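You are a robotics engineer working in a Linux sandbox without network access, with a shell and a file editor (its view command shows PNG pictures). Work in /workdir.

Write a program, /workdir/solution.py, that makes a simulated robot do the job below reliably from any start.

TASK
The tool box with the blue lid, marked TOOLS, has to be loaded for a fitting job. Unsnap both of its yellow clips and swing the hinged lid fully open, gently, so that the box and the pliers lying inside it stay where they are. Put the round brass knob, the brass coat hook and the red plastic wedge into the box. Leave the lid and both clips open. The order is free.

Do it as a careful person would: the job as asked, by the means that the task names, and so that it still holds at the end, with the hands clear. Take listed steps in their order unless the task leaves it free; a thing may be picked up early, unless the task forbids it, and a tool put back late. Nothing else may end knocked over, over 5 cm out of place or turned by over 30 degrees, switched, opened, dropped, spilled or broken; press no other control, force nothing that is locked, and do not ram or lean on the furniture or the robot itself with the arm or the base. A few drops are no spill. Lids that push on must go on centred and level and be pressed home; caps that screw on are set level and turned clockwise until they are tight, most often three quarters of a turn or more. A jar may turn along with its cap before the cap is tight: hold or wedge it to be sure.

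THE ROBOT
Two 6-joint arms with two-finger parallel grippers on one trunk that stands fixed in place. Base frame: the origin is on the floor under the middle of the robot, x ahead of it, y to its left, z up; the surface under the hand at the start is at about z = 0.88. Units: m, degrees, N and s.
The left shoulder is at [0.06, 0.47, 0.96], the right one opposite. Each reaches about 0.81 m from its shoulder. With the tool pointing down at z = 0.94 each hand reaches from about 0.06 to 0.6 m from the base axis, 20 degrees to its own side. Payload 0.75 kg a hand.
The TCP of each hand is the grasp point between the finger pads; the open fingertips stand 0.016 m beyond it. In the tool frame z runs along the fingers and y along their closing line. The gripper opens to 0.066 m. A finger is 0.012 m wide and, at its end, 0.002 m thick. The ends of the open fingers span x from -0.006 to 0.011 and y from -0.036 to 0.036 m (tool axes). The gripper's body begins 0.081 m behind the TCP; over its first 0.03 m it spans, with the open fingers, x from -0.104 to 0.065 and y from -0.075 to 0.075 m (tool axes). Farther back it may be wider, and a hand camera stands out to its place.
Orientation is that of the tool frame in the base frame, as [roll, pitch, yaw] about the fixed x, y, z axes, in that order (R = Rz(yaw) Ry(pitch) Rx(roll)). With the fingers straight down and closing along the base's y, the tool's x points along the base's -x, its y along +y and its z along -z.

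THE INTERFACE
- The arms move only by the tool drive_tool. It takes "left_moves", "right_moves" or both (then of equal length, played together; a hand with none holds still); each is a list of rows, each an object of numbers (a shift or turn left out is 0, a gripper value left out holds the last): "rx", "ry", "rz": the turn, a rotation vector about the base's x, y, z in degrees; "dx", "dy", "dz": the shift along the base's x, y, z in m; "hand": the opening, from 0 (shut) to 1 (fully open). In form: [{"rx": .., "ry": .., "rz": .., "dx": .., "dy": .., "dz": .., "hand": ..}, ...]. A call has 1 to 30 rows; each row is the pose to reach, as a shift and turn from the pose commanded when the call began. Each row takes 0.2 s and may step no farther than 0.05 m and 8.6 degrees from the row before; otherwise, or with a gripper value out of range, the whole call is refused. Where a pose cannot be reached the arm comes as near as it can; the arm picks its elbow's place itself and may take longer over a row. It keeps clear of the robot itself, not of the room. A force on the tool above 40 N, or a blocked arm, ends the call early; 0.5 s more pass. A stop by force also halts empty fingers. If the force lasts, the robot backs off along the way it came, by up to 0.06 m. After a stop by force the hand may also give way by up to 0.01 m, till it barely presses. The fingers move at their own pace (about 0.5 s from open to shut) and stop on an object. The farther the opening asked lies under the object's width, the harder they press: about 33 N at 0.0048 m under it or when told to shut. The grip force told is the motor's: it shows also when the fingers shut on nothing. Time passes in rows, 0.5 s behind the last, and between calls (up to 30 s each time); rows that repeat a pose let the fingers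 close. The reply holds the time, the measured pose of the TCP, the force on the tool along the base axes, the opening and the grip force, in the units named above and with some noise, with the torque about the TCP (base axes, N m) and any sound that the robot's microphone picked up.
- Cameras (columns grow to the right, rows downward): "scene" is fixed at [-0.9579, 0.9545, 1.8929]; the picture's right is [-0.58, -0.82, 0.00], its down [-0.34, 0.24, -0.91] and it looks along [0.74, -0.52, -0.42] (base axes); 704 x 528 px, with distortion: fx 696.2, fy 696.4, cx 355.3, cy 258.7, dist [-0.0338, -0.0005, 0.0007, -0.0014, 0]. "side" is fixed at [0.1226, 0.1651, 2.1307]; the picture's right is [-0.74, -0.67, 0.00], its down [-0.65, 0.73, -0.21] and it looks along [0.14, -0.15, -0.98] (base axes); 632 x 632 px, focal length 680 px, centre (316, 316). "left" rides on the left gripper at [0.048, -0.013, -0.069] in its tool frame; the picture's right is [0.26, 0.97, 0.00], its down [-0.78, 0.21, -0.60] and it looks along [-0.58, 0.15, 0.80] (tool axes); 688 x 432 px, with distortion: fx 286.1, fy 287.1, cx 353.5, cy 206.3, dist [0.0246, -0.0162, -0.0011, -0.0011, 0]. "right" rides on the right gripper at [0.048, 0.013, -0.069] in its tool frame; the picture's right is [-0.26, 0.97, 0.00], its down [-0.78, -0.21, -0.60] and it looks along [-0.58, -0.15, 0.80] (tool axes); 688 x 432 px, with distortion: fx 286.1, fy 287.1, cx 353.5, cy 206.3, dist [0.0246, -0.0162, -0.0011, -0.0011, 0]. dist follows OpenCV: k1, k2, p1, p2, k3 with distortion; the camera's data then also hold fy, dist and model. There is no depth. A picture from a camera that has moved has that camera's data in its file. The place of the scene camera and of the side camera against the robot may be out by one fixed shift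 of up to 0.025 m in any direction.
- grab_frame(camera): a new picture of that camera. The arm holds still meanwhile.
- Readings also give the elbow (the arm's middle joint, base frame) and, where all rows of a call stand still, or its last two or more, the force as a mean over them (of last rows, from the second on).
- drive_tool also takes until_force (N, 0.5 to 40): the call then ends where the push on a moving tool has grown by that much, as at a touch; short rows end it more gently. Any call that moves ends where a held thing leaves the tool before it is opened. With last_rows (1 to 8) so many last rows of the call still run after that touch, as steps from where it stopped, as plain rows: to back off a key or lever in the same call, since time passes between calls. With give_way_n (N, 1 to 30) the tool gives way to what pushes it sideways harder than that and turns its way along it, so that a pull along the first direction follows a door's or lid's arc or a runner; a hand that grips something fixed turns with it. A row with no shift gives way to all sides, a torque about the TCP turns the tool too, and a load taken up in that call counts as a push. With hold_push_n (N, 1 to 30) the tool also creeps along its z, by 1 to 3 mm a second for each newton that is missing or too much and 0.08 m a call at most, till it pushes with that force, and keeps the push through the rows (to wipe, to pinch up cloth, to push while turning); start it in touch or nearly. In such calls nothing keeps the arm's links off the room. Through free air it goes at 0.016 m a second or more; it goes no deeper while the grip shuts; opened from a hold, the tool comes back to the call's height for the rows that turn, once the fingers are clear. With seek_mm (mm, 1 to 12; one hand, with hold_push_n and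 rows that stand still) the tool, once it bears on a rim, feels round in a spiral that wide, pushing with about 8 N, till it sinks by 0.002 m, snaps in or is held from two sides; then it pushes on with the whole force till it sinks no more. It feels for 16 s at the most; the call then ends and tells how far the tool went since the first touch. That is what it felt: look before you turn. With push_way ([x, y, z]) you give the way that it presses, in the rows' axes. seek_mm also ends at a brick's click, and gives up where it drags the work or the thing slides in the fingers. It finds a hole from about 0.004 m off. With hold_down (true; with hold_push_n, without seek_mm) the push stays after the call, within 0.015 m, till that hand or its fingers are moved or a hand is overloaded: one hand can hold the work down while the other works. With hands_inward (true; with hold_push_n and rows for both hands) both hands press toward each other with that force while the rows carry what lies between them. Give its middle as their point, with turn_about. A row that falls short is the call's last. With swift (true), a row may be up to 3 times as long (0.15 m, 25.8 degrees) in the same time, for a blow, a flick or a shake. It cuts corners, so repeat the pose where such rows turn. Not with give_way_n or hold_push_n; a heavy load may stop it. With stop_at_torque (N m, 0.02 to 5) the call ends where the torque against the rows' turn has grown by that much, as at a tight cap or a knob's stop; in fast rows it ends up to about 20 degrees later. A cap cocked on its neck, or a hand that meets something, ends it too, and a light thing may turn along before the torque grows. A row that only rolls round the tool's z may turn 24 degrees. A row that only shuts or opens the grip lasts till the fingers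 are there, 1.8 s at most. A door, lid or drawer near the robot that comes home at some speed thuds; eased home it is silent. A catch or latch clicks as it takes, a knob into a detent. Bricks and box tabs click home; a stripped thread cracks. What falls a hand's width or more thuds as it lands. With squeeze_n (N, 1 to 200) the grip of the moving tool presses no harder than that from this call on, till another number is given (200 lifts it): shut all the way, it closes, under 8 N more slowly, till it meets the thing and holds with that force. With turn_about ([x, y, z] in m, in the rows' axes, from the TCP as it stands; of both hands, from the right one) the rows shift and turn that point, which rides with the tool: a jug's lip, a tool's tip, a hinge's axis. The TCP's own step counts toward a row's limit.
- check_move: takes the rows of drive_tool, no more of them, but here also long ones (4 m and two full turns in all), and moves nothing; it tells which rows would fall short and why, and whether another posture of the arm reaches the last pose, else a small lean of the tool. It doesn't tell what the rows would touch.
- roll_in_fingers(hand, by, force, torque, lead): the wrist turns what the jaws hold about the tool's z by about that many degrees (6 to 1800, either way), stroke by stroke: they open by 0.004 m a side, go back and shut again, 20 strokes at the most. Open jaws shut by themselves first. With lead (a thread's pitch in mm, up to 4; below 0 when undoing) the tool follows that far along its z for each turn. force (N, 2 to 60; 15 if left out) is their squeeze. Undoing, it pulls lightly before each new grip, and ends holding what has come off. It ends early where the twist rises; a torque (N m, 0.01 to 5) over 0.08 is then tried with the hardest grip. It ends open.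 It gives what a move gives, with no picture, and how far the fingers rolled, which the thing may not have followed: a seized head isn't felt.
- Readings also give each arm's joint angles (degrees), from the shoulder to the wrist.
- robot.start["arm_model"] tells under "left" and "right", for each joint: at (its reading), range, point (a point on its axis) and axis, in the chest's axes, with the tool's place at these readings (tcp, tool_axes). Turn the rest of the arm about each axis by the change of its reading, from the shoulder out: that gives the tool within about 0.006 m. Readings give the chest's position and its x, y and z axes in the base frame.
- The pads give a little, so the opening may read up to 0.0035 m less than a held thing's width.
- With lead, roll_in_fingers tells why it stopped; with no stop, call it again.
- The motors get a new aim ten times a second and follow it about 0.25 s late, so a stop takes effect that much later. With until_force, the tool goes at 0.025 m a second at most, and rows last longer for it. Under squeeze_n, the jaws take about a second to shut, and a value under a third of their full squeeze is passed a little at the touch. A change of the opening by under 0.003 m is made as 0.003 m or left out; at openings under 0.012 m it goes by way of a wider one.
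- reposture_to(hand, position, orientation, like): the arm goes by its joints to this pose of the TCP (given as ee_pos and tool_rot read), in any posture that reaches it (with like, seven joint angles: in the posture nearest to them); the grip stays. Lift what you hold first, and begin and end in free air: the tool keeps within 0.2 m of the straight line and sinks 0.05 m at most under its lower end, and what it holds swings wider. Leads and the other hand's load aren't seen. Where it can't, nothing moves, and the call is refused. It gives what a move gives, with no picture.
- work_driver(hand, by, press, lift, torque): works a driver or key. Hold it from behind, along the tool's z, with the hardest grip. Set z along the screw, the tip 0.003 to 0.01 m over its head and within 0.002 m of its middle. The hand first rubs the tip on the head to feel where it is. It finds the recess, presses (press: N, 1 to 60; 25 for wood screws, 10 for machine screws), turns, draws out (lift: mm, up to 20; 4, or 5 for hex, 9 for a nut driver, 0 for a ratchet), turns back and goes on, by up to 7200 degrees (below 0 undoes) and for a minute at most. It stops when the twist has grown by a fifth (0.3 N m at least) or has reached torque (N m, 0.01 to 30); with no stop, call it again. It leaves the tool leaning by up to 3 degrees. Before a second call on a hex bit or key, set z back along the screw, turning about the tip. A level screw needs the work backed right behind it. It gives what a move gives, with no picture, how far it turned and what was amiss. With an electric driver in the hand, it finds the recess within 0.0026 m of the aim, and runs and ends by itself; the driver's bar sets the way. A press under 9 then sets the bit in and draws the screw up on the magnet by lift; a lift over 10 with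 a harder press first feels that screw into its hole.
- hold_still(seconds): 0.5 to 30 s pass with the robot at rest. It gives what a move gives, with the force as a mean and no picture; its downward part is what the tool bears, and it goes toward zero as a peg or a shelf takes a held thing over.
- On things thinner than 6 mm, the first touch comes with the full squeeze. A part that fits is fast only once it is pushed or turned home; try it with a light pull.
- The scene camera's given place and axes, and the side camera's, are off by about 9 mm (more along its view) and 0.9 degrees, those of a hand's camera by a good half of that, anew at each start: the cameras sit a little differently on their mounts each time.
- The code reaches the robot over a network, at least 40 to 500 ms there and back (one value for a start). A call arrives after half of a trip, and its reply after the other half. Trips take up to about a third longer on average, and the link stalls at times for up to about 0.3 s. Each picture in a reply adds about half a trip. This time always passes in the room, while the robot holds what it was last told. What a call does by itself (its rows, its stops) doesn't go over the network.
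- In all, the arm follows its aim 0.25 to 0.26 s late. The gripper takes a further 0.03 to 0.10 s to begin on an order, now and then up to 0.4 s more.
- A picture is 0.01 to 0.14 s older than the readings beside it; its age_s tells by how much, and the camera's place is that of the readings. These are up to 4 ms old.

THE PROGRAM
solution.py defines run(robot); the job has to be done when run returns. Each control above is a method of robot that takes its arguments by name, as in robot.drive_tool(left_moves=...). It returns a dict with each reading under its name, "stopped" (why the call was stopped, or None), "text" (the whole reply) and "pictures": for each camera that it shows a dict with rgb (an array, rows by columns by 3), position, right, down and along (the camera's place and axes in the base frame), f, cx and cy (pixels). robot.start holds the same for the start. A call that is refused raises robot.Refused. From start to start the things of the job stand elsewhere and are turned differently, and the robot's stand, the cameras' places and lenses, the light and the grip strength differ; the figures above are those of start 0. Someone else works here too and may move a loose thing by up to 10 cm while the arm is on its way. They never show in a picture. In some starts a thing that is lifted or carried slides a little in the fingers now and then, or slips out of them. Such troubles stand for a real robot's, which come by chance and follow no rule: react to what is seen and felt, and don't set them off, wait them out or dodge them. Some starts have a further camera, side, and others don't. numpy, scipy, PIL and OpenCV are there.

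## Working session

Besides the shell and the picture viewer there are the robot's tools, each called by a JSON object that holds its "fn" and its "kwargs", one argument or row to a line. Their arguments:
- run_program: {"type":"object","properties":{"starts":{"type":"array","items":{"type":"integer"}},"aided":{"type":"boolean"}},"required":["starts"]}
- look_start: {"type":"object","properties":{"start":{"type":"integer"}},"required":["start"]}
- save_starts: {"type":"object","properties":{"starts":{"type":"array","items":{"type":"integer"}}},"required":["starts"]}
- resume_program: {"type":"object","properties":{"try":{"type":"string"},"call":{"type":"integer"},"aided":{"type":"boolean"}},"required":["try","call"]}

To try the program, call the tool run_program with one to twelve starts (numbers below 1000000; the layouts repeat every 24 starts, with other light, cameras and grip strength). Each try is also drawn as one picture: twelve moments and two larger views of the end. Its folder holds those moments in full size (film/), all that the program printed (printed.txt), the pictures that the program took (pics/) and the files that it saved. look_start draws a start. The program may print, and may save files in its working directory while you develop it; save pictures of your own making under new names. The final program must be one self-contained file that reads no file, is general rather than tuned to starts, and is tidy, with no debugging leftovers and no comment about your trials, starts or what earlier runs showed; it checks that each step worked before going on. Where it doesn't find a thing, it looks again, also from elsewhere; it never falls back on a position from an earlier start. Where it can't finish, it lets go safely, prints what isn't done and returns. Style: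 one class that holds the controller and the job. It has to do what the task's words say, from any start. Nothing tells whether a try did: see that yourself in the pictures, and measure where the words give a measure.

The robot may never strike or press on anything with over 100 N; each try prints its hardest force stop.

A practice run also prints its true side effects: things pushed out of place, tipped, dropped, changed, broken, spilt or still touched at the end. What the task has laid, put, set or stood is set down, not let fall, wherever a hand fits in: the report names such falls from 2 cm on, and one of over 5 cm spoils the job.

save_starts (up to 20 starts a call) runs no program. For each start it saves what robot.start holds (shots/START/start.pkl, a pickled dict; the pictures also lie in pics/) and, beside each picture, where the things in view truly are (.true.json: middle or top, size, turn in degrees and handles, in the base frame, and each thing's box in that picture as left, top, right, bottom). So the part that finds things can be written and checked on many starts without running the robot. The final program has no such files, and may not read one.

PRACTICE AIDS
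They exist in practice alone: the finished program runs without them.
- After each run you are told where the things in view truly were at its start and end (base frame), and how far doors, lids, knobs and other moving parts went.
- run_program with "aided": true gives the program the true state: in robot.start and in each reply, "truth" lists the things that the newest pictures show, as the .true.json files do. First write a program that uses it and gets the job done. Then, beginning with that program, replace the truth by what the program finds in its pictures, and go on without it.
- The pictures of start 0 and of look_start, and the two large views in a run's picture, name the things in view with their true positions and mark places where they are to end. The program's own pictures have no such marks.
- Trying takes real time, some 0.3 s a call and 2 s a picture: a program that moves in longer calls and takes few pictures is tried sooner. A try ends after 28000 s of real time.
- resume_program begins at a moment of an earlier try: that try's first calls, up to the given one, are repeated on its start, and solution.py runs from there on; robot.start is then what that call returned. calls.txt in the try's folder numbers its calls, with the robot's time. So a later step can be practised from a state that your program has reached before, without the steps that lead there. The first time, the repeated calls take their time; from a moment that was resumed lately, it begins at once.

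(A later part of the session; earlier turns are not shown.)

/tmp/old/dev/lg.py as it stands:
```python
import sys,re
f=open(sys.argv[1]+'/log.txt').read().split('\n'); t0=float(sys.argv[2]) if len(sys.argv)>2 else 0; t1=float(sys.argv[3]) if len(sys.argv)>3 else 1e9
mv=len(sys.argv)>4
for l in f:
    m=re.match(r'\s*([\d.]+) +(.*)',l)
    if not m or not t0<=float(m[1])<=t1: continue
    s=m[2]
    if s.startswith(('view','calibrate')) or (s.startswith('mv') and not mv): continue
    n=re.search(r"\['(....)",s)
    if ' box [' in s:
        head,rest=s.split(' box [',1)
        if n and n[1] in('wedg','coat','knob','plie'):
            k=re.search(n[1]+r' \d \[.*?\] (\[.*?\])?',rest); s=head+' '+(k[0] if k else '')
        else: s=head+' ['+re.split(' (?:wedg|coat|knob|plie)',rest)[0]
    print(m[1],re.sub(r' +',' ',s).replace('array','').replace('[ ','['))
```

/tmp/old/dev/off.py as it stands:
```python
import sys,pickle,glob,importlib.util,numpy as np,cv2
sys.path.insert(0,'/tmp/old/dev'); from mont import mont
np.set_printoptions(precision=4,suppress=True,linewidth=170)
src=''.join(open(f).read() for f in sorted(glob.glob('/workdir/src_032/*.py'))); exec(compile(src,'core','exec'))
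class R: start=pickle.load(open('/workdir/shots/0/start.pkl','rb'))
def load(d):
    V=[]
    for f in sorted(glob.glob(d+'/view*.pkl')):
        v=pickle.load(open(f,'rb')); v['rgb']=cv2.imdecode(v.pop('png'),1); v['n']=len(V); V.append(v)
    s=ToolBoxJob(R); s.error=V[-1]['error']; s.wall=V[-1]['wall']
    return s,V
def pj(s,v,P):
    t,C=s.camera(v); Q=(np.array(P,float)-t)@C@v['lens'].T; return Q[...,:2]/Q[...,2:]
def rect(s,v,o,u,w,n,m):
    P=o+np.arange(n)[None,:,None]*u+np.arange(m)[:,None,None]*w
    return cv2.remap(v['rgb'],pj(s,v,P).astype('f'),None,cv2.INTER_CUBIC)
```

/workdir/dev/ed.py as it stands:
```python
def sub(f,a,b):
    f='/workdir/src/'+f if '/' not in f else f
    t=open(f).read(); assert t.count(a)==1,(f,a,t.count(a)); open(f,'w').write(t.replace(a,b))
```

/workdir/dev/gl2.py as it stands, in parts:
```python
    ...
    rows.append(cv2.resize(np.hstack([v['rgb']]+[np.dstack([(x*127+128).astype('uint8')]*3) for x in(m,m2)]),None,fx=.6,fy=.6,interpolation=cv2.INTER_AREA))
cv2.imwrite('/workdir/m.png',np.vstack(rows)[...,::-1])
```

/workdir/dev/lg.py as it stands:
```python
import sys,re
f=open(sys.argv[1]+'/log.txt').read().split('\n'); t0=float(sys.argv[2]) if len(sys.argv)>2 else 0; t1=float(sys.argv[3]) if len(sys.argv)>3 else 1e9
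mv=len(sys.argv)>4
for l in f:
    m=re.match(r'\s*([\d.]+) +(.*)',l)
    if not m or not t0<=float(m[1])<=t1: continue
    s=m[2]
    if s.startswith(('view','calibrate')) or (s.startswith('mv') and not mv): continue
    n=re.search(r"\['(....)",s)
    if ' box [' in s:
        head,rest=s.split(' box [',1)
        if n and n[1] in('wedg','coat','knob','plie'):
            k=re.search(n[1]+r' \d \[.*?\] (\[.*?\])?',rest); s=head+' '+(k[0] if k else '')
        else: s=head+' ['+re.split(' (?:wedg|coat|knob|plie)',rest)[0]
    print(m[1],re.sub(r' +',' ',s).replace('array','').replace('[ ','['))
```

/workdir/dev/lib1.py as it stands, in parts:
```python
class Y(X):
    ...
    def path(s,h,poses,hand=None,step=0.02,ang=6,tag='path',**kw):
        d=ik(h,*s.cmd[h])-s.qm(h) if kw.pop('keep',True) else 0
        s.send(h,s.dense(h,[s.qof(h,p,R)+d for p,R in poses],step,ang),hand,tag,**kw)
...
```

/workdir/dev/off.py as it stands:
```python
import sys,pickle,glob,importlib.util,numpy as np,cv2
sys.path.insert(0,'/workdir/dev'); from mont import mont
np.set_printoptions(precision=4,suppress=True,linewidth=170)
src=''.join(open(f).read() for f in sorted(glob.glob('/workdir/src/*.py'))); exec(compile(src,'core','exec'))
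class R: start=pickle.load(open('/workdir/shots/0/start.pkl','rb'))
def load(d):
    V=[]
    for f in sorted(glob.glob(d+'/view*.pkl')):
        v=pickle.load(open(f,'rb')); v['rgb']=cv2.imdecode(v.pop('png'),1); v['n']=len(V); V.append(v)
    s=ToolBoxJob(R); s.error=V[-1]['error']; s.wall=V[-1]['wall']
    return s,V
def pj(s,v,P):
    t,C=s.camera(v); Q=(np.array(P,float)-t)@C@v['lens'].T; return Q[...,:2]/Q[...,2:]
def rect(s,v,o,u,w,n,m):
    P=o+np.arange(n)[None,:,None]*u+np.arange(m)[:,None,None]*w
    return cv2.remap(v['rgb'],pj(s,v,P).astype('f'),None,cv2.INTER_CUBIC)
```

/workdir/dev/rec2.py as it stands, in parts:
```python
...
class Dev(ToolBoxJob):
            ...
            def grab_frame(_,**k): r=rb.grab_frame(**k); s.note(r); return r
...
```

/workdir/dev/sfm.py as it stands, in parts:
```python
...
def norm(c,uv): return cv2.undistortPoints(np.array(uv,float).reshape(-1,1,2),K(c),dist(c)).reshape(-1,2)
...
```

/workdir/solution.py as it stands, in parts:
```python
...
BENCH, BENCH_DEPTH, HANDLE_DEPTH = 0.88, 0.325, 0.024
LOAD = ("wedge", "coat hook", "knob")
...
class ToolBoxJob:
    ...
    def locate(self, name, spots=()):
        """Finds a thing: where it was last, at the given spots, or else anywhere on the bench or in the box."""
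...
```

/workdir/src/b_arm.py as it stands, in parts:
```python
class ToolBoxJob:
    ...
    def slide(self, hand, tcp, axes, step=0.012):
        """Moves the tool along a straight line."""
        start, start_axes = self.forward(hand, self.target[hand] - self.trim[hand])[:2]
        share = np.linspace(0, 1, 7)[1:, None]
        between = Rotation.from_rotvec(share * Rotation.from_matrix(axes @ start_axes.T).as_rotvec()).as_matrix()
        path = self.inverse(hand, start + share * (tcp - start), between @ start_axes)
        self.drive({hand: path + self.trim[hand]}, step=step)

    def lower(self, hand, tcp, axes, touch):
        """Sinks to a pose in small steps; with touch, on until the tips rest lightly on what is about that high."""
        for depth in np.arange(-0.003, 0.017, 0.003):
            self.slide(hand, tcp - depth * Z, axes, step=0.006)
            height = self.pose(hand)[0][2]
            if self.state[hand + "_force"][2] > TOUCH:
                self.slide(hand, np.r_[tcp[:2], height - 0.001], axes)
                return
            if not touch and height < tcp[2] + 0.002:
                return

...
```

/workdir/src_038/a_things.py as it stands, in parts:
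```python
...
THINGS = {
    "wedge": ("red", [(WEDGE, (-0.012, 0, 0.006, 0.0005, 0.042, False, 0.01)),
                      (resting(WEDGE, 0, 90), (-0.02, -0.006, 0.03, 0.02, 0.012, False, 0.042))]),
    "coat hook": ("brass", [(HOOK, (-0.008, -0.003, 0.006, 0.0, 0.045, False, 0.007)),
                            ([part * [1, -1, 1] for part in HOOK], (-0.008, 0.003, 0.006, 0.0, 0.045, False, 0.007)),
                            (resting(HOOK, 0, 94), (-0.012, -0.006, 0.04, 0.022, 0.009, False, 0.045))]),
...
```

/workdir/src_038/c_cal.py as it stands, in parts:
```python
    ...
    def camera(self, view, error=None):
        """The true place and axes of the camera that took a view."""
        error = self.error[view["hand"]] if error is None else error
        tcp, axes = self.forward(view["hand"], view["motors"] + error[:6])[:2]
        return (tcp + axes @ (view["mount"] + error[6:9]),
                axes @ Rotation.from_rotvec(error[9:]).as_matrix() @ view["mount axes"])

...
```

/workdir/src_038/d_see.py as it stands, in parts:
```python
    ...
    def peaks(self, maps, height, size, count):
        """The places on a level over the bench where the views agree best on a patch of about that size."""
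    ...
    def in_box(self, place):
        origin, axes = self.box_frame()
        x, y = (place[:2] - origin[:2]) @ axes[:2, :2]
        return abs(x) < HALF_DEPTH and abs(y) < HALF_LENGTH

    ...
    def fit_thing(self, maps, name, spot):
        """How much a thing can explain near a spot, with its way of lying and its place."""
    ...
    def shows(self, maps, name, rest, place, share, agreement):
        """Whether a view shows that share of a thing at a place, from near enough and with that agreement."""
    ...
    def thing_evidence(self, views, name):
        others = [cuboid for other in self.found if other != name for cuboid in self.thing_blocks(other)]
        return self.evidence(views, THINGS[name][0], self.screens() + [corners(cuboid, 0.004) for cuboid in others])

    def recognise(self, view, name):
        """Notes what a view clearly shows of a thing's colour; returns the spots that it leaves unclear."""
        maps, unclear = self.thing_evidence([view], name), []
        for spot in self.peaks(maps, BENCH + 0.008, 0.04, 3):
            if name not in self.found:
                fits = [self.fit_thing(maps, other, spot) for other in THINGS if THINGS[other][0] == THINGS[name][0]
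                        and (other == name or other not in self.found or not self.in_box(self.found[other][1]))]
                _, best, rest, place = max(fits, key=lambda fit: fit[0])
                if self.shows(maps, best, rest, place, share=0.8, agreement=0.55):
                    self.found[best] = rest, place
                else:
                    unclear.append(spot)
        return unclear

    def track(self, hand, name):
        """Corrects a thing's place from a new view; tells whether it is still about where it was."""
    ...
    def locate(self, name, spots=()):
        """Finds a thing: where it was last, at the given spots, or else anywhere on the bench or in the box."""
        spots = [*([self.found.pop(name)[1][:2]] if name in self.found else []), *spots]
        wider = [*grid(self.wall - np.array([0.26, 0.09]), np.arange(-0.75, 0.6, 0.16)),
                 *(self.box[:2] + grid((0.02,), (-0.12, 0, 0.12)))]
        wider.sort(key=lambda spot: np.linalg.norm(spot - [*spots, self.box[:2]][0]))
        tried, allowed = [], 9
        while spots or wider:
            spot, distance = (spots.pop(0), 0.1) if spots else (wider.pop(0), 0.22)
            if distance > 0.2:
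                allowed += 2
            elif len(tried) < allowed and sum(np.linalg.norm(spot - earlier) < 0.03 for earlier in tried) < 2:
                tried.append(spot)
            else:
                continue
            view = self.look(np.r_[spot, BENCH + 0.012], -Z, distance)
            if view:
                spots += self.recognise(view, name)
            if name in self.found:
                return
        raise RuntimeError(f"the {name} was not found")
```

```bash
cd /workdir; cmp solution.py <(cat src/*.py) && echo final-build; python3 dev/lg.py runs/040_start979 264 310 1 | cut -c1-175 | head -24; python3 dev/lg.py runs/040_start979 295 480 | grep -E "recogn|locate" | cut -c1-80 | awk '{printf "%s %s %s %s %s %s %s %s| ", $1,$4,$5,$6,$7,$8,$9,$10}'; echo; grep -l "left the tool" runs/*/printed.txt
```

```text
final-build
264.5 mv r take [0.3357 0.124 0.8982] err [-0.2 -0.2 1.3] F [4.8, 23.9, -1.4] w 0.0657 q [78, 58, 40, -51, 69, 82] 
266.1 mv r take [0.3356 0.1239 0.8983] err [-0.2 -0.3 1.3] F [-2.0, -11.5, 0.3] w 0.0457 q [78, 58, 40, -50, 68, 82] 
266.1 take ['coat hook'] coat 0 [0.339 0.122] [-5, -2, 1]
267.8 mv r put_in [0.2999 0.1207 0.9092] err [-1.9 1.9 -14.6] F [6.6, 33.7, -4.1] w 0.0457 q [81, 55, 44, -51, 71, 84] 
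275.6 mv r put_in [0.4613 -0.1326 1.0894] err [2.8 -0.3 -8.8] F [19.6, 11.1, 4.9] w 0.0455 q [27, 20, 66, 36, 78, -69] 
276.5 mv r put_in [0.4581 -0.1319 1.0961] err [-0.5 0.4 -2.1] F [2.9, 0.5, -7.2] w 0.0455 q [28, 20, 65, 35, 79, -69] 
279.3 mv r put_in [0.4499 -0.0672 1.0197] err [0. 0. 0.] F [2.1, 1.6, 0.6] w 0.0 q [35, 27, 67, 34, 68, -68] ['stopped in row 9 (right hand): the held thing left the tool; the
279.3 put_in ['coat hook'] RAISED RuntimeError('a move was stopped in row 9 (right hand): the held thing left the tool; the commanded pose is now the measured one')
280.4 mv r let_go [0.4498 -0.067 1.0199] err [-0.1 0.2 0.2] F [5.0, 3.1, 2.9] w 0.0121 q [35, 27, 67, 34, 68, -68] 
281.4 mv r let_go [0.45 -0.0674 1.0194] err [0.1 -0.2 -0.3] F [0.1, 0.3, -0.9] w 0.0239 q [35, 27, 68, 34, 68, -68] 
282.3 mv r let_go [0.4504 -0.068 1.0192] err [0.4 -0.6 -0.2] F [7.2, 4.1, 1.5] w 0.0239 q [35, 27, 68, 34, 68, -68] 
283.4 mv r let_go [0.4505 -0.0684 1.0187] err [0.5 -1. -0.7] F [6.2, 3.9, 1.9] w 0.0661 q [35, 27, 67, 33, 68, -68] 
283.4 let_go [] [0.455 -0.122 0.025] [-5, 3, 1] ang [89, 90, 100] [90.0, 90.0, 100.0]
287.1 mv r inspect_box [0.3027 -0.4735 1.1588] err [1.6 -3.4 2.5] F [12.6, 0.3, 9.5] w 0.0661 q [-1, -19, 90, 0, 109, -1] 
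291.0 mv l inspect_box [0.209 0.0066 1.1399] err [-1.8 2.6 -0.8] F [-1.8, 21.2, -11.2] w 0.0661 q [-85, 22, 51, 34, 98, -51] 
291.0 MOVED coat hook [0.344, 0.124, 0.887] [0.479, -0.141, 0.905] tilt 147
295.3 mv l inspect_box [0.3016 0.4701 1.1554] err [0.5 0.2 -0.9] F [12.3, -0.4, 6.7] w 0.0661 q [0, -19, 91, 0, 109, 0] 
298.6 mv r inspect_box [0.2347 -0.2536 1.162 ] err [-0.7 0.6 3.9] F [2.6, 9.6, 10.1] w 0.0661 q [73, -22, 98, -31, 95, -12] 
298.6 find_box [] True [0.4548 -0.1244 0.0161]
298.6 inspect_box [] [0.455 -0.124 0.016] [-5, 1, 1] ang [89, 90, 100] [90.0, 90.0, 100.0]
302.4 mv r locate [0.4599 -0.0923 1.002 ] err [-4.2 -0. 1.3] F [-10.4, -8.4, -0.9] w 0.0661 q [42, 41, 39, 4, 96, -89] 
302.4 recognise ['coat hook'] 2 ('coat hook', 0, 0.96, 343) 
307.0 mv r locate [0.4711 -0.1355 0.9906] err [2.2 -0.8 -9.2] F [22.1, 19.4, 5.8] w 0.0661 q [41, 31, 58, -4, 84, -20] 
307.0 recognise ['coat hook'] 1 ('coat hook', 0, 0.63, 1385) 
302.4 hook'] 2 ('coat hook', 0, 0.96, 343)| 307.0 hook'] 1 ('coat hook', 0, 0.63, 1385)| 309.8 hook'] 2 ('coat hook', 0, 0.85, 707)| 313.5 hook'] 1 ('coat hook', 0, 0.68, 1092)| 315.5 hook'] 1 ('coat hook', 0, 0.63, 838)| 317.7 hook'] 1 ('coat hook', 0, 0.61, 1135)| 320.2 hook'] 1 ('coat hook', 0, 0.98, 300)| 322.8 hook'] 2 ('coat hook', 0, 0.57, 40)| 330.4 hook'] 0 ('coat hook', 0, 0.57, 40)| 337.0 hook'] 1 ('coat hook', 0, 0.58, 1257)| 340.1 hook'] 3 ('coat hook', 0, 0.89, 461)| 347.7 hook'] 0 ('coat hook', 0, 0.89, 461)| 350.1 hook'] 0 ('coat hook', 0, 0.89, 461)| 356.2 hook'] 2 ('coat hook', 1, 0.8, 144)| 359.2 hook'] 3 ('coat hook', 0, 0.4, 144)| 362.5 hook'] 3 ('coat hook', 0, 0.21, 15)| 365.8 hook'] 1 ('coat hook', 0, 0.22, 276)| 368.2 hook'] 0 ('coat hook', 0, 0.22, 276)| 370.2 hook'] 0 ('coat hook', 0, 0.22, 276)| 371.7 hook'] 0 ('coat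 hook', 0, 0.22, 276)| 373.3 hook'] 0 ('coat hook', 0, 0.22, 276)| 381.1 hook'] 0 ('coat hook', 0, 0.22, 276)| 384.5 hook'] 0 ('coat hook', 0, 0.22, 276)| 390.8 hook'] 3 ('coat hook', 0, 0.72, 68)| 395.7 hook'] 2 ('coat hook', 1, 0.13, 15)| 399.4 hook'] 0 ('coat hook', 1, 0.13, 15)| 401.9 hook'] 0 ('coat hook', 1, 0.13, 15)| 403.7 hook'] 0 ('coat hook', 1, 0.13, 15)| 407.9 hook'] 1 ('coat hook', 0, 0.69, 524)| 411.1 hook'] 0 ('coat hook', 0, 0.69, 524)| 416.5 hook'] 1 ('coat hook', 2, 0.72, 1)| 421.2 hook'] 3 ('coat hook', 0, 0.0, 0)| 424.4 hook'] 3 ('coat hook', 0, 0.0, 0)| 429.4 hook'] 0 ('coat hook', 0, 0.0, 0)| 431.8 hook'] 0 ('coat hook', 0, 0.0, 0)| 433.6 hook'] 0 ('coat hook', 0, 0.0, 0)| 435.6 hook'] 1 ('coat hook', 0, 0.0, 0)| 438.0 hook'] 1 ('knob', 1, 0.44, 2) | 440.9 hook'] 0 ('knob', 1, 0.44, 2) | 445.9 hook'] 0 ('knob', 1, 0.44, 2) | 450.4 hook'] 0 ('knob', 1, 0.44, 2) | 452.4 hook'] 3 ('coat hook', 0, 0.0, 0)| 456.8 hook'] 0 ('coat hook', 0, 0.0, 0)| 458.6 hook'] 0 ('coat hook', 0, 0.0, 0)| 462.9 hook'] 1 ('coat hook', 1, 0.61, 1)| 467.0 hook'] 0 ('coat hook', 1, 0.61, 1)| 470.1 hook'] 1 ('coat hook', 0, 0.0, 0)| 474.1 hook'] 3 ('coat hook', 0, 0.0, 0)| 
runs/018_start38/printed.txt
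runs/021_start294/printed.txt
runs/022_start324/printed.txt
runs/024_start481/printed.txt
runs/024_start496/printed.txt
runs/032_start970/printed.txt
runs/035_start971/printed.txt
runs/040_start979/printed.txt
```

```bash
cd /workdir/dev; cat > sl.py <<'E'
from off import *
s,V=load('/workdir/runs/040_start979'); s.white=V[-1]['white']; ims=[]
for v in V:
    if v['time']>280 and 'coat hook' in v['truth'] and v['tag']=='locate':
        s.box=v['box']; s.lid=v['lid']; s.clips=v['clips']; s.cups=v['cups']; s.found={k:x for k,x in v['found'].items() if k!='coat hook'}
        p=pj(s,v,[0.479,-0.141,0.9]); t=s.camera(v)[0]
        if 110<p[0]<580 and 60<p[1]<370 and len(ims)<6 and t[2]<1.3 and abs(t[1]+.14)<.2:
            m=s.thing_evidence([v],'coat hook')[0][1]; x,y=p.astype(int); y=min(max(y,90),340)
            im=np.hstack([v['rgb'][y-90:y+90,x-105:x+105],np.dstack([(m*127+128).astype('uint8')]*3)[y-90:y+90,x-105:x+105]]).copy(); cv2.putText(im,str(v['n']),(4,16),0,.6,(255,255,0),2); ims.append(im)
print(len(ims)); ims+=[ims[0]*0]*(6-len(ims))
cv2.imwrite('/workdir/m.png',np.vstack([np.hstack(ims[:3]),np.hstack(ims[3:])])[...,::-1])
E
python3 sl.py
```

```text
6
```

View /workdir/m.png

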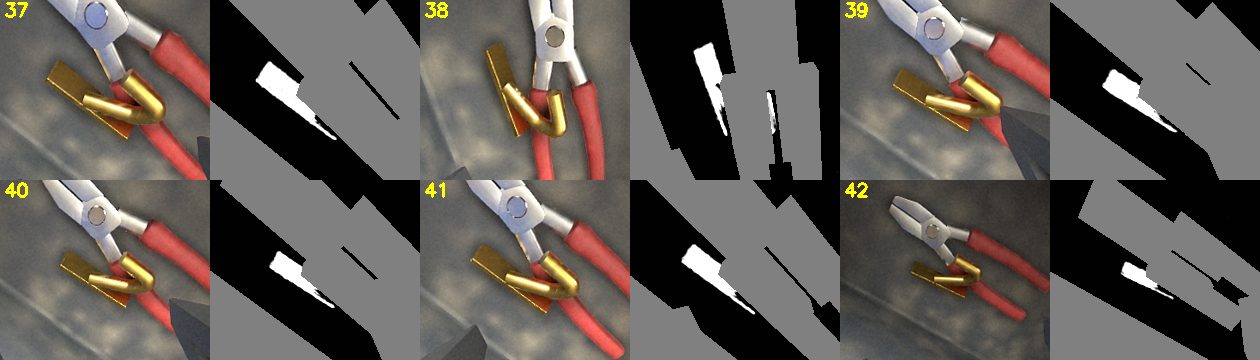

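```bash
cd /workdir; cat > /tmp/e3.py <<'E'
import sys; sys.path.insert(0,'/workdir/dev')
from ed import sub
sub('b_arm.py','''        for depth in np.arange(-0.003, 0.017, 0.003):
            self.slide(hand, tcp - depth * Z, axes, step=0.006)
''','''        for level in tcp[2] - np.arange(-0.003, 0.017, 0.003):
            self.slide(hand, np.r_[tcp[:2], level], axes, step=0.006)
''')
sub('b_arm.py','''np.r_[tcp[:2], height - 0.001], axes)''','''np.r_[tcp[:2], max(height - 0.002, level + 0.0015)], axes)''')
sub('d_see.py','''    def recognise(self, view, name):
        """Notes what a view clearly shows of a thing's colour; returns the spots that it leaves unclear."""
''','''    def recognise(self, view, name, lenient):
        """Notes what a view clearly shows of a thing's colour; returns the spots that it leaves unclear.

        If lenient, a thing in the box may be mostly hidden, as when it has slipped onto the pliers.
        """
''')
sub('d_see.py','''                if self.shows(maps, best, rest, place, share=0.8, agreement=0.55):
''','''                share = 0.3 if lenient and best in LOAD and self.in_box(place) else 0.8
                if self.shows(maps, best, rest, place, share=share, agreement=0.55):
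''')
sub('d_see.py','''self.recognise(view, name)''','''self.recognise(view, name, lenient=len(tried) > 3)''')
E
python3 /tmp/e3.py; cat src/*.py > solution.py; python3 -m py_compile solution.py; cd dev; cat > ln.py <<'E'
from off import *
import multiprocessing as mp
NM={'wedge':'levelling wedge','coat hook':'coat hook','knob':'cabinet knob'}
def one(d):
    s,V=load(d); s.white=V[-1]['white']; out=[]
    for v in V[20:(60 if '040_start979' in d else 70)]:
        if v['tag'] not in('locate','track') or v['lid']<1 or 'pliers' not in v['found']: continue
        s.box=v['box']; s.lid=v['lid']; s.clips=v['clips']; s.cups=v['cups']
        t,C=s.camera(v)
        if not s.in_box(t+C[:,2]*(t[2]-BENCH)/max(-C[2,2],.2)): continue
        for n in NM:
            if NM[n] not in v['truth']: continue
            c=np.array(v['truth'][NM[n]]['centre']); believed=n in v['found'] and s.in_box(v['found'][n][1])
            if believed: continue
            s.found={k:x for k,x in v['found'].items() if k!=n}
            s.recognise(v,n,True)
            got=n in s.found and s.in_box(s.found[n][1])
            out.append((d[-12:],v['n'],n,bool(s.in_box(c)),bool(got),round(float(np.linalg.norm(s.found[n][1][:2]-c[:2])),3) if got else None))
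    return out
ds=[d for d in sorted(glob.glob('/workdir/runs/0*')) if glob.glob(d+'/view025.pkl') and d.split('/')[-1][:3]>='018']
with mp.Pool(4) as p: R_=sum(p.map(one,ds),[])
print(len(R_),'cases; thing outside the box:',sum(not r[3] for r in R_),'of those taken as inside:',[r for r in R_ if r[4] and not r[3]])
print([r[:2]+r[4:] for r in R_ if r[3]])
E
timeout 570 python3 ln.py
```

```text
153 cases; thing outside the box: 133 of those taken as inside: [('033_start970', 40, 'knob', False, True, 0.443), ('040_start979', 38, 'knob', False, True, 0.293)]
[('/018_start35', 42, True, 0.004), ('/018_start38', 32, True, 0.007), ('/018_start39', 33, True, 0.005), ('/019_start42', 43, True, 0.006), ('035_start971', 60, False, None), ('035_start971', 61, False, None), ('035_start971', 64, False, None), ('035_start971', 69, True, 0.005), ('035_start979', 48, True, 0.005), ('40_start1223', 41, True, 0.006), ('040_start979', 36, False, None), ('040_start979', 37, True, 0.009), ('040_start979', 38, True, 0.02), ('040_start979', 41, True, 0.009), ('040_start979', 49, False, None), ('040_start979', 53, False, None), ('040_start979', 54, False, None), ('040_start979', 55, False, None), ('040_start979', 56, False, None), ('040_start979', 58, False, None)]
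```

```bash
cd /workdir; cat > /tmp/e4.py <<'E'
import sys; sys.path.insert(0,'/workdir/dev')
from ed import sub
sub('d_see.py','''        for spot in self.peaks(maps, BENCH + 0.008, 0.04, 3):
            if name not in self.found:
                fits = [self.fit_thing(maps, other, spot) for other in THINGS if THINGS[other][0] == THINGS[name][0]
                        and (other == name or other not in self.found or not self.in_box(self.found[other][1]))]
                _, best, rest, place = max(fits, key=lambda fit: fit[0])
                share = 0.3 if lenient and best in LOAD and self.in_box(place) else 0.8
                if self.shows(maps, best, rest, place, share=share, agreement=0.55):
                    self.found[best] = rest, place
                else:
                    unclear.append(spot)
        return unclear
''','''        for spot in self.peaks(maps, BENCH + 0.008, 0.04, 3):
            # What has been found may have been moved about on the bench, but not into the box or out of it.
            barred = [other for other, (_, place) in self.found.items() if self.in_box(place) or self.in_box(spot)]
            alike = [other for other in THINGS if THINGS[other][0] == THINGS[name][0] and other not in barred]
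            _, best, rest, place = max((self.fit_thing(maps, other, spot) for other in alike), key=lambda fit: fit[0])
            share = 0.3 if lenient and best == name and self.in_box(place) else 0.8
            if self.shows(maps, best, rest, place, share=share, agreement=0.55):
                self.found[best] = rest, place
                return unclear if best == name else unclear + self.recognise(view, name, lenient)
            unclear.append(spot)
        return unclear
''')
E
python3 /tmp/e4.py; sed -n '/def recognise/,/def track/p' src/d_see.py
```

```text
    def recognise(self, view, name, lenient):
        """Notes what a view clearly shows of a thing's colour; returns the spots that it leaves unclear.

        If lenient, a thing in the box may be mostly hidden, as when it has slipped onto the pliers.
        """
        maps, unclear = self.thing_evidence([view], name), []
        for spot in self.peaks(maps, BENCH + 0.008, 0.04, 3):
            # What has been found may have been moved about on the bench, but not into the box or out of it.
            barred = [other for other, (_, place) in self.found.items() if self.in_box(place) or self.in_box(spot)]
            alike = [other for other in THINGS if THINGS[other][0] == THINGS[name][0] and other not in barred]
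            _, best, rest, place = max((self.fit_thing(maps, other, spot) for other in alike), key=lambda fit: fit[0])
            share = 0.3 if lenient and best == name and self.in_box(place) else 0.8
            if self.shows(maps, best, rest, place, share=share, agreement=0.55):
                self.found[best] = rest, place
                return unclear if best == name else unclear + self.recognise(view, name, lenient)
            unclear.append(spot)
        return unclear

    def track(self, hand, name):
```

```bash
cd /workdir; cat > /tmp/e5.py <<'E'
import sys; sys.path.insert(0,'/workdir/dev')
from ed import sub
sub('d_see.py','''        maps, unclear = self.thing_evidence([view], name), []
        for spot in self.peaks(maps, BENCH + 0.008, 0.04, 3):
''','''        maps = self.thing_evidence([view], name)
        spots = self.peaks(maps, BENCH + 0.008, 0.04, 3)
        for spot in spots:
''')
sub('d_see.py','''                return unclear if best == name else unclear + self.recognise(view, name, lenient)
            unclear.append(spot)
        return unclear
''','''                return [other for other in spots if other is not spot]
        return spots
''')
sub('d_see.py','''        """Notes what a view clearly shows of a thing's colour; returns the spots that it leaves unclear.
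''','''        """Notes the first thing of that one's colour that a view clearly shows; returns the spots left to look at.
''')
E
python3 /tmp/e5.py; cat src/*.py > solution.py; python3 -m py_compile solution.py; awk 'length>120' solution.py | wc -l; cd dev; timeout 560 python3 ln.py; python3 lg.py ../runs/033_start970 0 2000 | grep -E "coat|knob" | grep -vE "landing|shifting" | cut -c1-110 | sed -n 3,22p
```

```text
0
153 cases; thing outside the box: 133 of those taken as inside: [('033_start970', 40, 'knob', False, True, 0.443)]
[('/018_start35', 42, True, 0.004), ('/018_start38', 32, True, 0.007), ('/018_start39', 33, True, 0.005), ('/019_start42', 43, True, 0.006), ('035_start971', 60, False, None), ('035_start971', 61, False, None), ('035_start971', 64, False, None), ('035_start971', 69, True, 0.005), ('035_start979', 48, True, 0.005), ('40_start1223', 41, True, 0.006), ('040_start979', 36, False, None), ('040_start979', 37, True, 0.009), ('040_start979', 38, True, 0.02), ('040_start979', 41, True, 0.009), ('040_start979', 49, False, None), ('040_start979', 53, False, None), ('040_start979', 54, False, None), ('040_start979', 55, False, None), ('040_start979', 56, False, None), ('040_start979', 58, False, None)]
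59.5 recognise ['knob'] 0 ('knob', 0, 0.96, 1702) 
59.5 locate ['knob'] knob 0 [0.444 -0.534] [3, 0, 101]
164.3 recognise ['coat hook'] 0 ('coat hook', 0, 0.92, 2923) 
164.3 locate ['coat hook'] coat 0 [0.351 0.111] [0, 0, 0]
197.6 track ['right', 'coat hook'] True ('coat hook', 0, 0.97, 4862) [0.509 -0.201 0.011] [4, 1, 1] ang [89, 8
200.4 track ['right', 'coat hook'] True ('coat hook', 0, 0.97, 6935) [0.509 -0.201 0.011] [4, 1, 1] ang [89, 8
203.2 take ['coat hook'] RAISED RuntimeError('the coat hook was not grasped well')
203.2 put_in ['coat hook'] RAISED RuntimeError('the coat hook was not grasped well')
219.3 MOVED coat hook [0.351, 0.111, 0.887] [0.336, 0.128, 0.887] tilt 0
232.7 recognise ['coat hook'] 0 ('coat hook', 0, 0.91, 3081) 
232.7 locate ['coat hook'] coat 0 [0.336 0.127] [0, -1, 1]
270.2 track ['right', 'coat hook'] True ('coat hook', 0, 0.97, 4984) [0.506 -0.203 0.003] [1, -1, 0] ang [89, 
274.3 track ['right', 'coat hook'] True ('coat hook', 0, 0.97, 7052) [0.506 -0.203 0.003] [1, -1, 0] ang [89, 
277.6 take ['coat hook'] RAISED RuntimeError('the coat hook was not grasped well')
277.6 put_in ['coat hook'] RAISED RuntimeError('the coat hook was not grasped well')
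281.5 stow ['coat hook'] RAISED RuntimeError('a move was stopped in row 1 (right hand): the force on the tool 
295.3 MOVED coat hook [0.336, 0.128, 0.887] [0.327, 0.147, 0.887] tilt 0
295.3 recognise ['coat hook'] 0 ('coat hook', 0, 0.82, 2832) 
295.3 locate ['coat hook'] coat 0 [0.328 0.147] [1, 0, 0]
333.3 track ['right', 'coat hook'] True ('coat hook', 0, 0.97, 4273) [0.506 -0.203 0.003] [1, -1, 0] ang [89, 
```

```bash
cd /workdir/dev; cat > v40.py <<'E'
from off import *
s,V=load('/workdir/runs/033_start970'); s.white=V[-1]['white']; v=V[40]
s.box=v['box']; s.lid=v['lid']; s.clips=v['clips']; s.cups=v['cups']; s.found={k:x for k,x in v['found'].items() if k!='knob'}
print(v['tag'],v['time'],v['found'],{k:t['centre'] for k,t in v['truth'].items() if k in('coat hook','cabinet knob')})
m=s.thing_evidence([v],'knob')[0][1]
for L in (False,True):
    s.found.pop('knob',None); s.recognise(v,'knob',L); print(L,s.found.get('knob'))
cv2.imwrite('/workdir/m.png',cv2.resize(np.hstack([v['rgb'],np.dstack([(m*127+128).astype('uint8')]*3)]),None,fx=.7,fy=.7)[...,::-1])
E
python3 v40.py
```

```text
track 363.9 {'wedge': (0, array([ 0.596 , -0.61  ,  1.3352])), 'knob': (0, array([ 0.4435, -0.534 ,  0.1702])), 'pliers': (0, array([ 0.5034, -0.2026,  4.7037])), 'coat hook': (0, array([ 0.5032, -0.0629,  1.5776]))} {'cabinet knob': [0.441, -0.534, 0.892], 'coat hook': [0.485, -0.073, 0.892]}
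False None
True (1, array([ 0.4685, -0.0923,  0.4189]))
```

View /workdir/m.png

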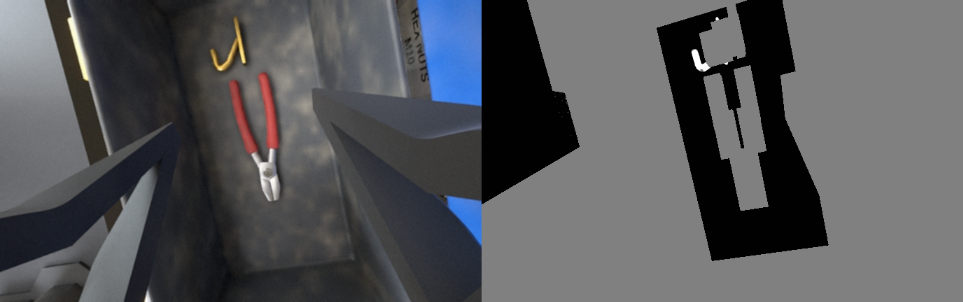

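```bash
cd /workdir; cat > /tmp/e6.py <<'E'
import sys; sys.path.insert(0,'/workdir/dev')
from ed import sub
sub('d_see.py','def recognise(self, view, name, lenient):','def recognise(self, view, name, lenient=False):')
sub('d_see.py','''        tried, allowed = [], 9
''','''        tried, views, allowed = [], [], 9
''')
sub('d_see.py','''                spots += self.recognise(view, name, lenient=len(tried) > 3)
            if name in self.found:
                return
''','''                views.append(view)
                spots += self.recognise(view, name)
            if name in self.found:
                return
        for view in views:
            self.recognise(view, name, lenient=True)
            if name in self.found:
                return
''')
E
python3 /tmp/e6.py; cat src/*.py dev/rec2.py > solution.py; python3 -m py_compile solution.py; sed -n '/def recognise/,$p' src/d_see.py | grep -v "^$" | sed -n '1,17p;26,60p'
```

```text
    def recognise(self, view, name, lenient=False):
        """Notes the first thing of that one's colour that a view clearly shows; returns the spots left to look at.
        If lenient, a thing in the box may be mostly hidden, as when it has slipped onto the pliers.
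        """
        maps = self.thing_evidence([view], name)
        spots = self.peaks(maps, BENCH + 0.008, 0.04, 3)
        for spot in spots:
            # What has been found may have been moved about on the bench, but not into the box or out of it.
            barred = [other for other, (_, place) in self.found.items() if self.in_box(place) or self.in_box(spot)]
            alike = [other for other in THINGS if THINGS[other][0] == THINGS[name][0] and other not in barred]
            _, best, rest, place = max((self.fit_thing(maps, other, spot) for other in alike), key=lambda fit: fit[0])
            share = 0.3 if lenient and best == name and self.in_box(place) else 0.8
            if self.shows(maps, best, rest, place, share=share, agreement=0.55):
                self.found[best] = rest, place
                return [other for other in spots if other is not spot]
        return spots
    def track(self, hand, name):
    def locate(self, name, spots=()):
        """Finds a thing: where it was last, at the given spots, or else anywhere on the bench or in the box."""
        spots = [*([self.found.pop(name)[1][:2]] if name in self.found else []), *spots]
        wider = [*grid(self.wall - np.array([0.26, 0.09]), np.arange(-0.75, 0.6, 0.16)),
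                 *(self.box[:2] + grid((0.02,), (-0.12, 0, 0.12)))]
        wider.sort(key=lambda spot: np.linalg.norm(spot - [*spots, self.box[:2]][0]))
        tried, views, allowed = [], [], 9
        while spots or wider:
            spot, distance = (spots.pop(0), 0.1) if spots else (wider.pop(0), 0.22)
            if distance > 0.2:
                allowed += 2
            elif len(tried) < allowed and sum(np.linalg.norm(spot - earlier) < 0.03 for earlier in tried) < 2:
                tried.append(spot)
            else:
                continue
            view = self.look(np.r_[spot, BENCH + 0.012], -Z, distance)
            if view:
                views.append(view)
                spots += self.recognise(view, name)
            if name in self.found:
                return
        for view in views:
            self.recognise(view, name, lenient=True)
            if name in self.found:
                return
        raise RuntimeError(f"the {name} was not found")
```

{"fn": "run_program", "kwargs": {
  "starts": [979],
  "aided": true
}}

```text
start 979: the program ran to its end; ended at 428 s after 206 calls; force stops 0; side effects: none; picture: runs/041_start979/film.png
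truly, at the start (base frame, m): tool box left latch middle [0.341, -0.003, 1.006], turned to 0.0 degrees (shut 0.0, open 90.0); tool box right latch middle [0.341, -0.243, 1.006], turned to 0.0 degrees (shut 0.0, open 90.0); tool box lid middle [0.458, -0.123, 1.048], turned to -0.0 degrees (shut 0.0, open 100.0); cabinet knob middle [0.35, -0.401, 0.892], turned -140.0 degrees; tool box middle [0.46, -0.123, 0.96], turned -90.0 degrees; coat hook middle [0.451, 0.165, 0.887], turned -173.0 degrees; levelling wedge middle [0.487, -0.467, 0.887], turned -132.0 degrees; screw cup middle [0.42, 0.437, 0.92], turned -90.0 degrees; parts cup middle [0.42, -0.61, 0.92], turned -90.0 degrees; small wire connector drawer middle [0.717, 0.428, 1.202], slid to 0.0 (shut 0.0, open 0.111); small metric fluted dowel drawer middle [0.717, 0.428, 1.1], slid to 0.0 (shut 0.0, open 0.111); tiny wire connector drawer middle [0.717, 0.524, 1.202], slid to 0.0 (shut 0.0, open 0.111); large angle bracket drawer middle [0.717, -0.432, 1.1], slid to 0.0 (shut 0.0, open 0.111); tiny metric fluted dowel drawer middle [0.717, 0.524, 1.1], slid to 0.0 (shut 0.0, open 0.111); small metric wire connector drawer middle [0.717, -0.528, 1.1], slid to 0.0 (shut 0.0, open 0.111); small door bumper drawer middle [0.717, 0.428, 1.268], slid to -0.0 (shut 0.0, open 0.111)
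truly, at the end (base frame, m): tool box left latch middle [0.341, 0.003, 1.0], turned to 90.0 degrees (shut 0.0, open 90.0); tool box right latch middle [0.341, -0.249, 1.0], turned to 90.0 degrees (shut 0.0, open 90.0); tool box lid middle [0.591, -0.123, 1.143], turned to 100.0 degrees (shut 0.0, open 100.0); cabinet knob middle [0.463, -0.248, 0.897], turned 23.0 degrees; tool box middle [0.46, -0.123, 0.96], turned -90.0 degrees; coat hook middle [0.519, -0.267, 0.891], turned -11.0 degrees; levelling wedge middle [0.434, 0.002, 0.892], turned -150.0 degrees; pliers middle [0.452, -0.124, 0.893], turned -90.0 degrees; screw cup middle [0.42, 0.437, 0.92], turned -90.0 degrees; parts cup middle [0.42, -0.61, 0.92], turned -90.0 degrees; small wire connector drawer middle [0.717, 0.428, 1.202], slid to 0.0 (shut 0.0, open 0.111); tiny wire connector drawer middle [0.717, 0.524, 1.202], slid to 0.0 (shut 0.0, open 0.111); small metric fluted dowel drawer middle [0.717, 0.428, 1.1], slid to 0.0 (shut 0.0, open 0.111); large angle bracket drawer middle [0.717, -0.432, 1.1], slid to 0.0 (shut 0.0, open 0.111); tiny metric fluted dowel drawer middle [0.717, 0.524, 1.1], slid to 0.0 (shut 0.0, open 0.111); small metric wire connector drawer middle [0.717, -0.528, 1.1], slid to 0.0 (shut 0.0, open 0.111)
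truly, parts that move: tool box left latch turns from 0 (shut) to 90 (open) degrees: 0 at the start, 0 to 90 on the way, 90 at the end; tool box right latch turns from 0 (shut) to 90 (open) degrees: 0 at the start, 0 to 90 on the way, 90 at the end; tool box lid turns from 0 (shut) to 100 (open) degrees: -0 at the start, -0 to 100 on the way, 100 at the end; small wire connector drawer slides from 0 (shut) to 111 (open) mm: 0 at the start, 0 to 0 on the way, 0 at the end; small metric fluted dowel drawer slides from 0 (shut) to 111 (open) mm: 0 at the start, 0 to 0 on the way, 0 at the end; tiny wire connector drawer slides from 0 (shut) to 111 (open) mm: 0 at the start, 0 to 0 on the way, 0 at the end; large angle bracket drawer slides from 0 (shut) to 111 (open) mm: 0 at the start, 0 to 0 on the way, 0 at the end; tiny metric fluted dowel drawer slides from 0 (shut) to 111 (open) mm: 0 at the start, 0 to 0 on the way, 0 at the end
Trying again, as a move was stopped in row 23 (right hand): the held thing left the tool; the commanded pose is now the measured one.
The box is open and loaded.
```

```bash
cd /workdir; cat src/*.py > solution.py; cat > dev/replay.py <<'E'
from off import *
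# feeds the saved views of a failed search to locate()
s,V=load('/workdir/runs/040_start979'); s.white=V[-1]['white']
L=[v for v in V if v['tag']=='locate' and 298<v['time']<490]; v=L[0]
s.box=v['box']; s.lid=v['lid']; s.clips=v['clips']; s.cups=v['cups']; s.found=dict(v['found']); it=iter(L); n=[0]
def look(*a): n[0]+=1; return next(it,None)
s.look=look; s.locate('coat hook',[np.array([.46,-.09])]); print(n,s.found)
E
cd dev; python3 replay.py
```

```text
[57] {'wedge': (0, array([ 0.485 , -0.465 ,  3.9663])), 'knob': (0, array([ 0.347 , -0.3995, -0.0131])), 'pliers': (0, array([ 0.4566, -0.1251,  4.7298])), 'coat hook': (0, array([ 0.4698, -0.1434,  7.9587]))}
```

```bash
cd /workdir; python3 - <<'E'
import re,glob
for d in sorted(glob.glob('runs/03[3-7]_start*')+glob.glob('runs/04[01]_start*')):
    try: L=open(d+'/log.txt').read().split('\n')
    except: continue
    for i,l in enumerate(L):
        if re.match(r"\s*[\d.]+ take \['coat hook'\]",l) and 'RAISED' not in l:
            g=L[i-1]; w=float(re.search(r' w ([\d.]+)',g)[1])
            if w<.01: continue
            z=re.search(r'take \[(.*?)\]',g)[1].split()[2]; t0=float(l.split()[0]); tilt=[re.search(r'tilt (-?\d+)',x)[1] for x in L[:i] if "landing ['coat" in x and 'tilt' in x and (g.split()[2]==x.split('price')[1].split()[1][0])][-1]
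            ws=[]; 
            for x in L[i+1:]:
                if ' mv ' in x: ws.append((round(float(x.split()[0])-t0,1),round(1000*float(re.search(r' w ([\d.]+)',x)[1]),1)))
                elif 'view' not in x: break
                if ws and abs(ws[-1][1]-w*1000)>6: break
            print(d[5:],g.split()[2],'tilt',tilt,'z',z,'w',w,'SLIP' if ws[-1][1]<5 else 'ok',ws[-1][0],'s',[a[1] for a in ws])
E
```

```text
033_start970 r tilt 30 z 0.8965 w 0.0454 SLIP 19.1 s [45.4, 45.4, 45.4, 45.4, 3.9]
033_start971 l tilt -5 z 0.8962 w 0.0459 ok 11.9 s [45.9, 45.9, 45.9, 45.9, 45.9, 57.8]
033_start972 l tilt -5 z 0.8964 w 0.0459 ok 12.6 s [45.9, 45.9, 45.9, 45.9, 45.9, 58.0]
033_start979 r tilt -50 z 0.8983 w 0.0461 ok 3.3 s [46.1, 46.1]
033_start979 r tilt -50 z 0.8982 w 0.0457 ok 15.6 s [45.7, 45.5, 45.5, 45.5, 45.5, 45.5, 45.5, 57.6]
033_start994 r tilt -35 z 0.8976 w 0.0452 ok 22.8 s [45.2, 45.2, 45.2, 45.2, 45.2, 45.2, 45.2, 57.2]
034_start970 r tilt 30 z 0.8948 w 0.0456 ok 24.1 s [45.6, 45.1, 45.1, 45.1, 45.1, 45.1, 45.1, 45.1, 57.1]
034_start972 l tilt -5 z 0.8923 w 0.0459 ok 11.8 s [45.9, 45.9, 45.9, 45.9, 45.9, 58.0]
034_start979 r tilt -50 z 0.8979 w 0.0461 ok 16.9 s [46.1, 45.7, 45.7, 45.7, 45.7, 45.7, 45.7, 57.8]
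034_start994 r tilt 35 z 0.8947 w 0.0458 ok 21.9 s [45.8, 45.8, 45.8, 45.8, 45.8, 57.8]
035_start971 l tilt -5 z 0.8977 w 0.0456 SLIP 9.0 s [45.6, 45.6, 45.6, 0.0]
035_start972 l tilt -5 z 0.8922 w 0.0459 ok 11.8 s [45.9, 45.9, 45.9, 45.9, 45.9, 58.0]
035_start979 l tilt -5 z 0.898 w 0.0457 ok 4.5 s [45.7, 45.7, 57.8]
035_start979 r tilt -50 z 0.8978 w 0.0457 ok 15.7 s [45.7, 45.7, 45.7, 45.7, 45.7, 45.7, 57.8]
035_start994 r tilt 35 z 0.8963 w 0.0456 ok 21.6 s [45.6, 45.6, 45.6, 45.6, 45.6, 57.6]
037_start971 l tilt -5 z 0.8967 w 0.0456 ok 12.8 s [45.6, 45.1, 45.1, 45.1, 45.1, 45.1, 57.0]
037_start972 l tilt -5 z 0.892 w 0.0459 ok 12.7 s [45.9, 45.9, 45.9, 45.9, 45.9, 45.9, 58.0]
037_start979 r tilt -50 z 0.8975 w 0.0459 ok 3.4 s [45.9, 45.9]
037_start979 r tilt -50 z 0.8976 w 0.0457 ok 17.6 s [45.7, 45.4, 45.4, 45.4, 45.4, 45.4, 45.4, 45.4, 57.4]
037_start994 r tilt 30 z 0.895 w 0.0458 ok 22.1 s [45.8, 45.8, 45.8, 45.8, 45.8, 57.8]
040_start1223 l tilt 20 z 0.8944 w 0.0452 ok 15.4 s [45.2, 44.8, 44.8, 44.8, 45.0, 57.0]
040_start979 r tilt -50 z 0.8983 w 0.0457 SLIP 13.2 s [45.7, 45.5, 45.5, 0.0]
040_start994 r tilt 35 z 0.8971 w 0.0452 ok 22.3 s [45.2, 45.2, 45.2, 45.2, 45.2, 57.2]
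041_start979 r tilt -50 z 0.901 w 0.0457 SLIP 8.3 s [45.7, 0.0]
```

```bash
cd /workdir; python3 dev/lg.py runs/041_start979 250 290 1 | grep -E " mv|take" | cut -c1-150 | head -16; awk '$2>255 && $2<285' runs/041_start979/calls.txt | tr '\n' ';'; echo; for r in 018_start38 021_start294 022_start324 024_start481 024_start496 032_start970; do echo $r $(grep "left the tool" runs/$r/printed.txt | cut -c1-70); done; grep -h "RAISED.*left the tool" runs/018_start38/log.txt runs/033_start970/log.txt | cut -c1-70
```

```text
250.0 mv r take [0.2954 0.1169 0.9234] err [-1.6 1.8 -0.4] F [-5.8, -31.6, -1.6] w 0.0661 q [81, 52, 47, -50, 71, 85] 
251.9 mv r take [0.3175 0.1202 0.9058] err [-1.1 -0.9 -0.7] F [-7.1, -30.8, 2.3] w 0.0661 q [79, 56, 43, -50, 70, 84] 
252.8 mv r take [0.319 0.1232 0.9057] err [0.4 2.2 -0.7] F [-6.6, -33.6, -0.5] w 0.0661 q [79, 56, 42, -50, 70, 84] 
253.7 mv r take [0.3193 0.1201 0.8984] err [0.7 -0.9 -8.1] F [5.4, 35.2, -0.5] w 0.0661 q [79, 56, 43, -51, 69, 84] 
254.6 mv r take [0.3204 0.1214 0.9053] err [1.8 0.4 -1.2] F [-0.8, -10.5, -7.1] w 0.0661 q [79, 56, 42, -51, 70, 84] 
256.6 mv r take [0.3299 0.1243 0.9063] err [-1.2 1.2 8.5] F [-8.3, -31.7, 0.1] w 0.0661 q [78, 57, 40, -50, 70, 83] 
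257.7 mv r take [0.3301 0.1242 0.9026] err [-1.1 1.1 7.8] F [1.0, 10.6, 3.8] w 0.0661 q [78, 58, 40, -50, 69, 84] 
258.7 mv r take [0.3304 0.1234 0.8991] err [-0.8 0.3 7.2] F [3.0, 11.1, 4.3] w 0.0661 q [78, 58, 41, -50, 69, 84] 
259.6 mv r take [0.3303 0.1236 0.8983] err [-0.9 0.5 9.4] F [-0.3, 3.0, 5.7] w 0.0661 q [78, 58, 41, -51, 69, 84] 
260.5 mv r take [0.3303 0.1237 0.898 ] err [-0.9 0.6 12.1] F [-0.8, 12.4, 8.2] w 0.0661 q [78, 58, 41, -51, 69, 84] 
261.4 mv r take [0.3301 0.1238 0.8979] err [-1. 0.8 15. ] F [-1.0, 12.6, 10.3] w 0.0661 q [78, 58, 41, -51, 69, 84] 
262.2 mv r take [0.3305 0.1237 0.8979] err [-0.6 0.6 18. ] F [-2.4, 13.7, 12.7] w 0.0661 q [78, 58, 41, -52, 69, 84] 
263.7 mv r take [0.3308 0.1242 0.9008] err [-0.4 1.1 5. ] F [0.4, 3.1, -3.9] w 0.0661 q [78, 58, 40, -50, 69, 83] 
265.3 mv r take [0.3309 0.1241 0.901 ] err [-0.3 1. 5.2] F [2.9, 16.4, 0.1] w 0.0457 q [78, 58, 40, -50, 69, 83] 
265.3 take ['coat hook'] coat 0 [0.334 0.121] [-4, -2, 1]
267.0 mv r put_in [0.2943 0.1199 0.9169] err [-2.8 2. -6.9] F [6.5, 34.2, -3.0] w 0.0457 q [82, 53, 45, -51, 72, 85] 
127 256.6 s drive_tool;128 257.7 s drive_tool;129 258.7 s drive_tool;130 259.6 s drive_tool;131 260.5 s drive_tool;132 261.4 s drive_tool;133 262.2 s drive_tool;134 263.7 s drive_tool;135 265.3 s drive_tool;136 267.0 s drive_tool;137 273.6 s drive_tool;138 274.7 s drive_tool;139 275.8 s drive_tool;140 276.6 s drive_tool;141 278.2 s drive_tool;142 282.0 s drive_tool;
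018_start38 Trying again, as a move was stopped in row 4 (left hand): the held thi
021_start294 Trying again, as a move was stopped in row 6 (left hand): the held thi
022_start324 Trying again, as a move was stopped in row 1 (right hand): the held th
024_start481 Trying again, as a move was stopped in row 6 (left hand): the held thi
024_start496 Trying again, as a move was stopped in row 11 (right hand): the held t
032_start970 Trying again, as a move was stopped in row 20 (right hand): the held t
 193.0 put_in ['coat hook'] RAISED RuntimeError('a move was stopped in
```

```bash
cd /workdir; cat > solution.py <<'E'
import cv2
def shot(robot, n):
    cv2.imwrite(f"hold{n}.png", robot.grab_frame(camera="right")["pictures"]["right"]["rgb"][..., ::-1])
def run(robot):
    shot(robot, 0)
    r = robot.drive_tool(right_moves=[{"dz": 0.01}])
    print(r["right_ee_pos"], r["right_width"], r["right_grasp_force"], r["stopped"])
    shot(robot, 1)
E
```

```text
(no output)
```

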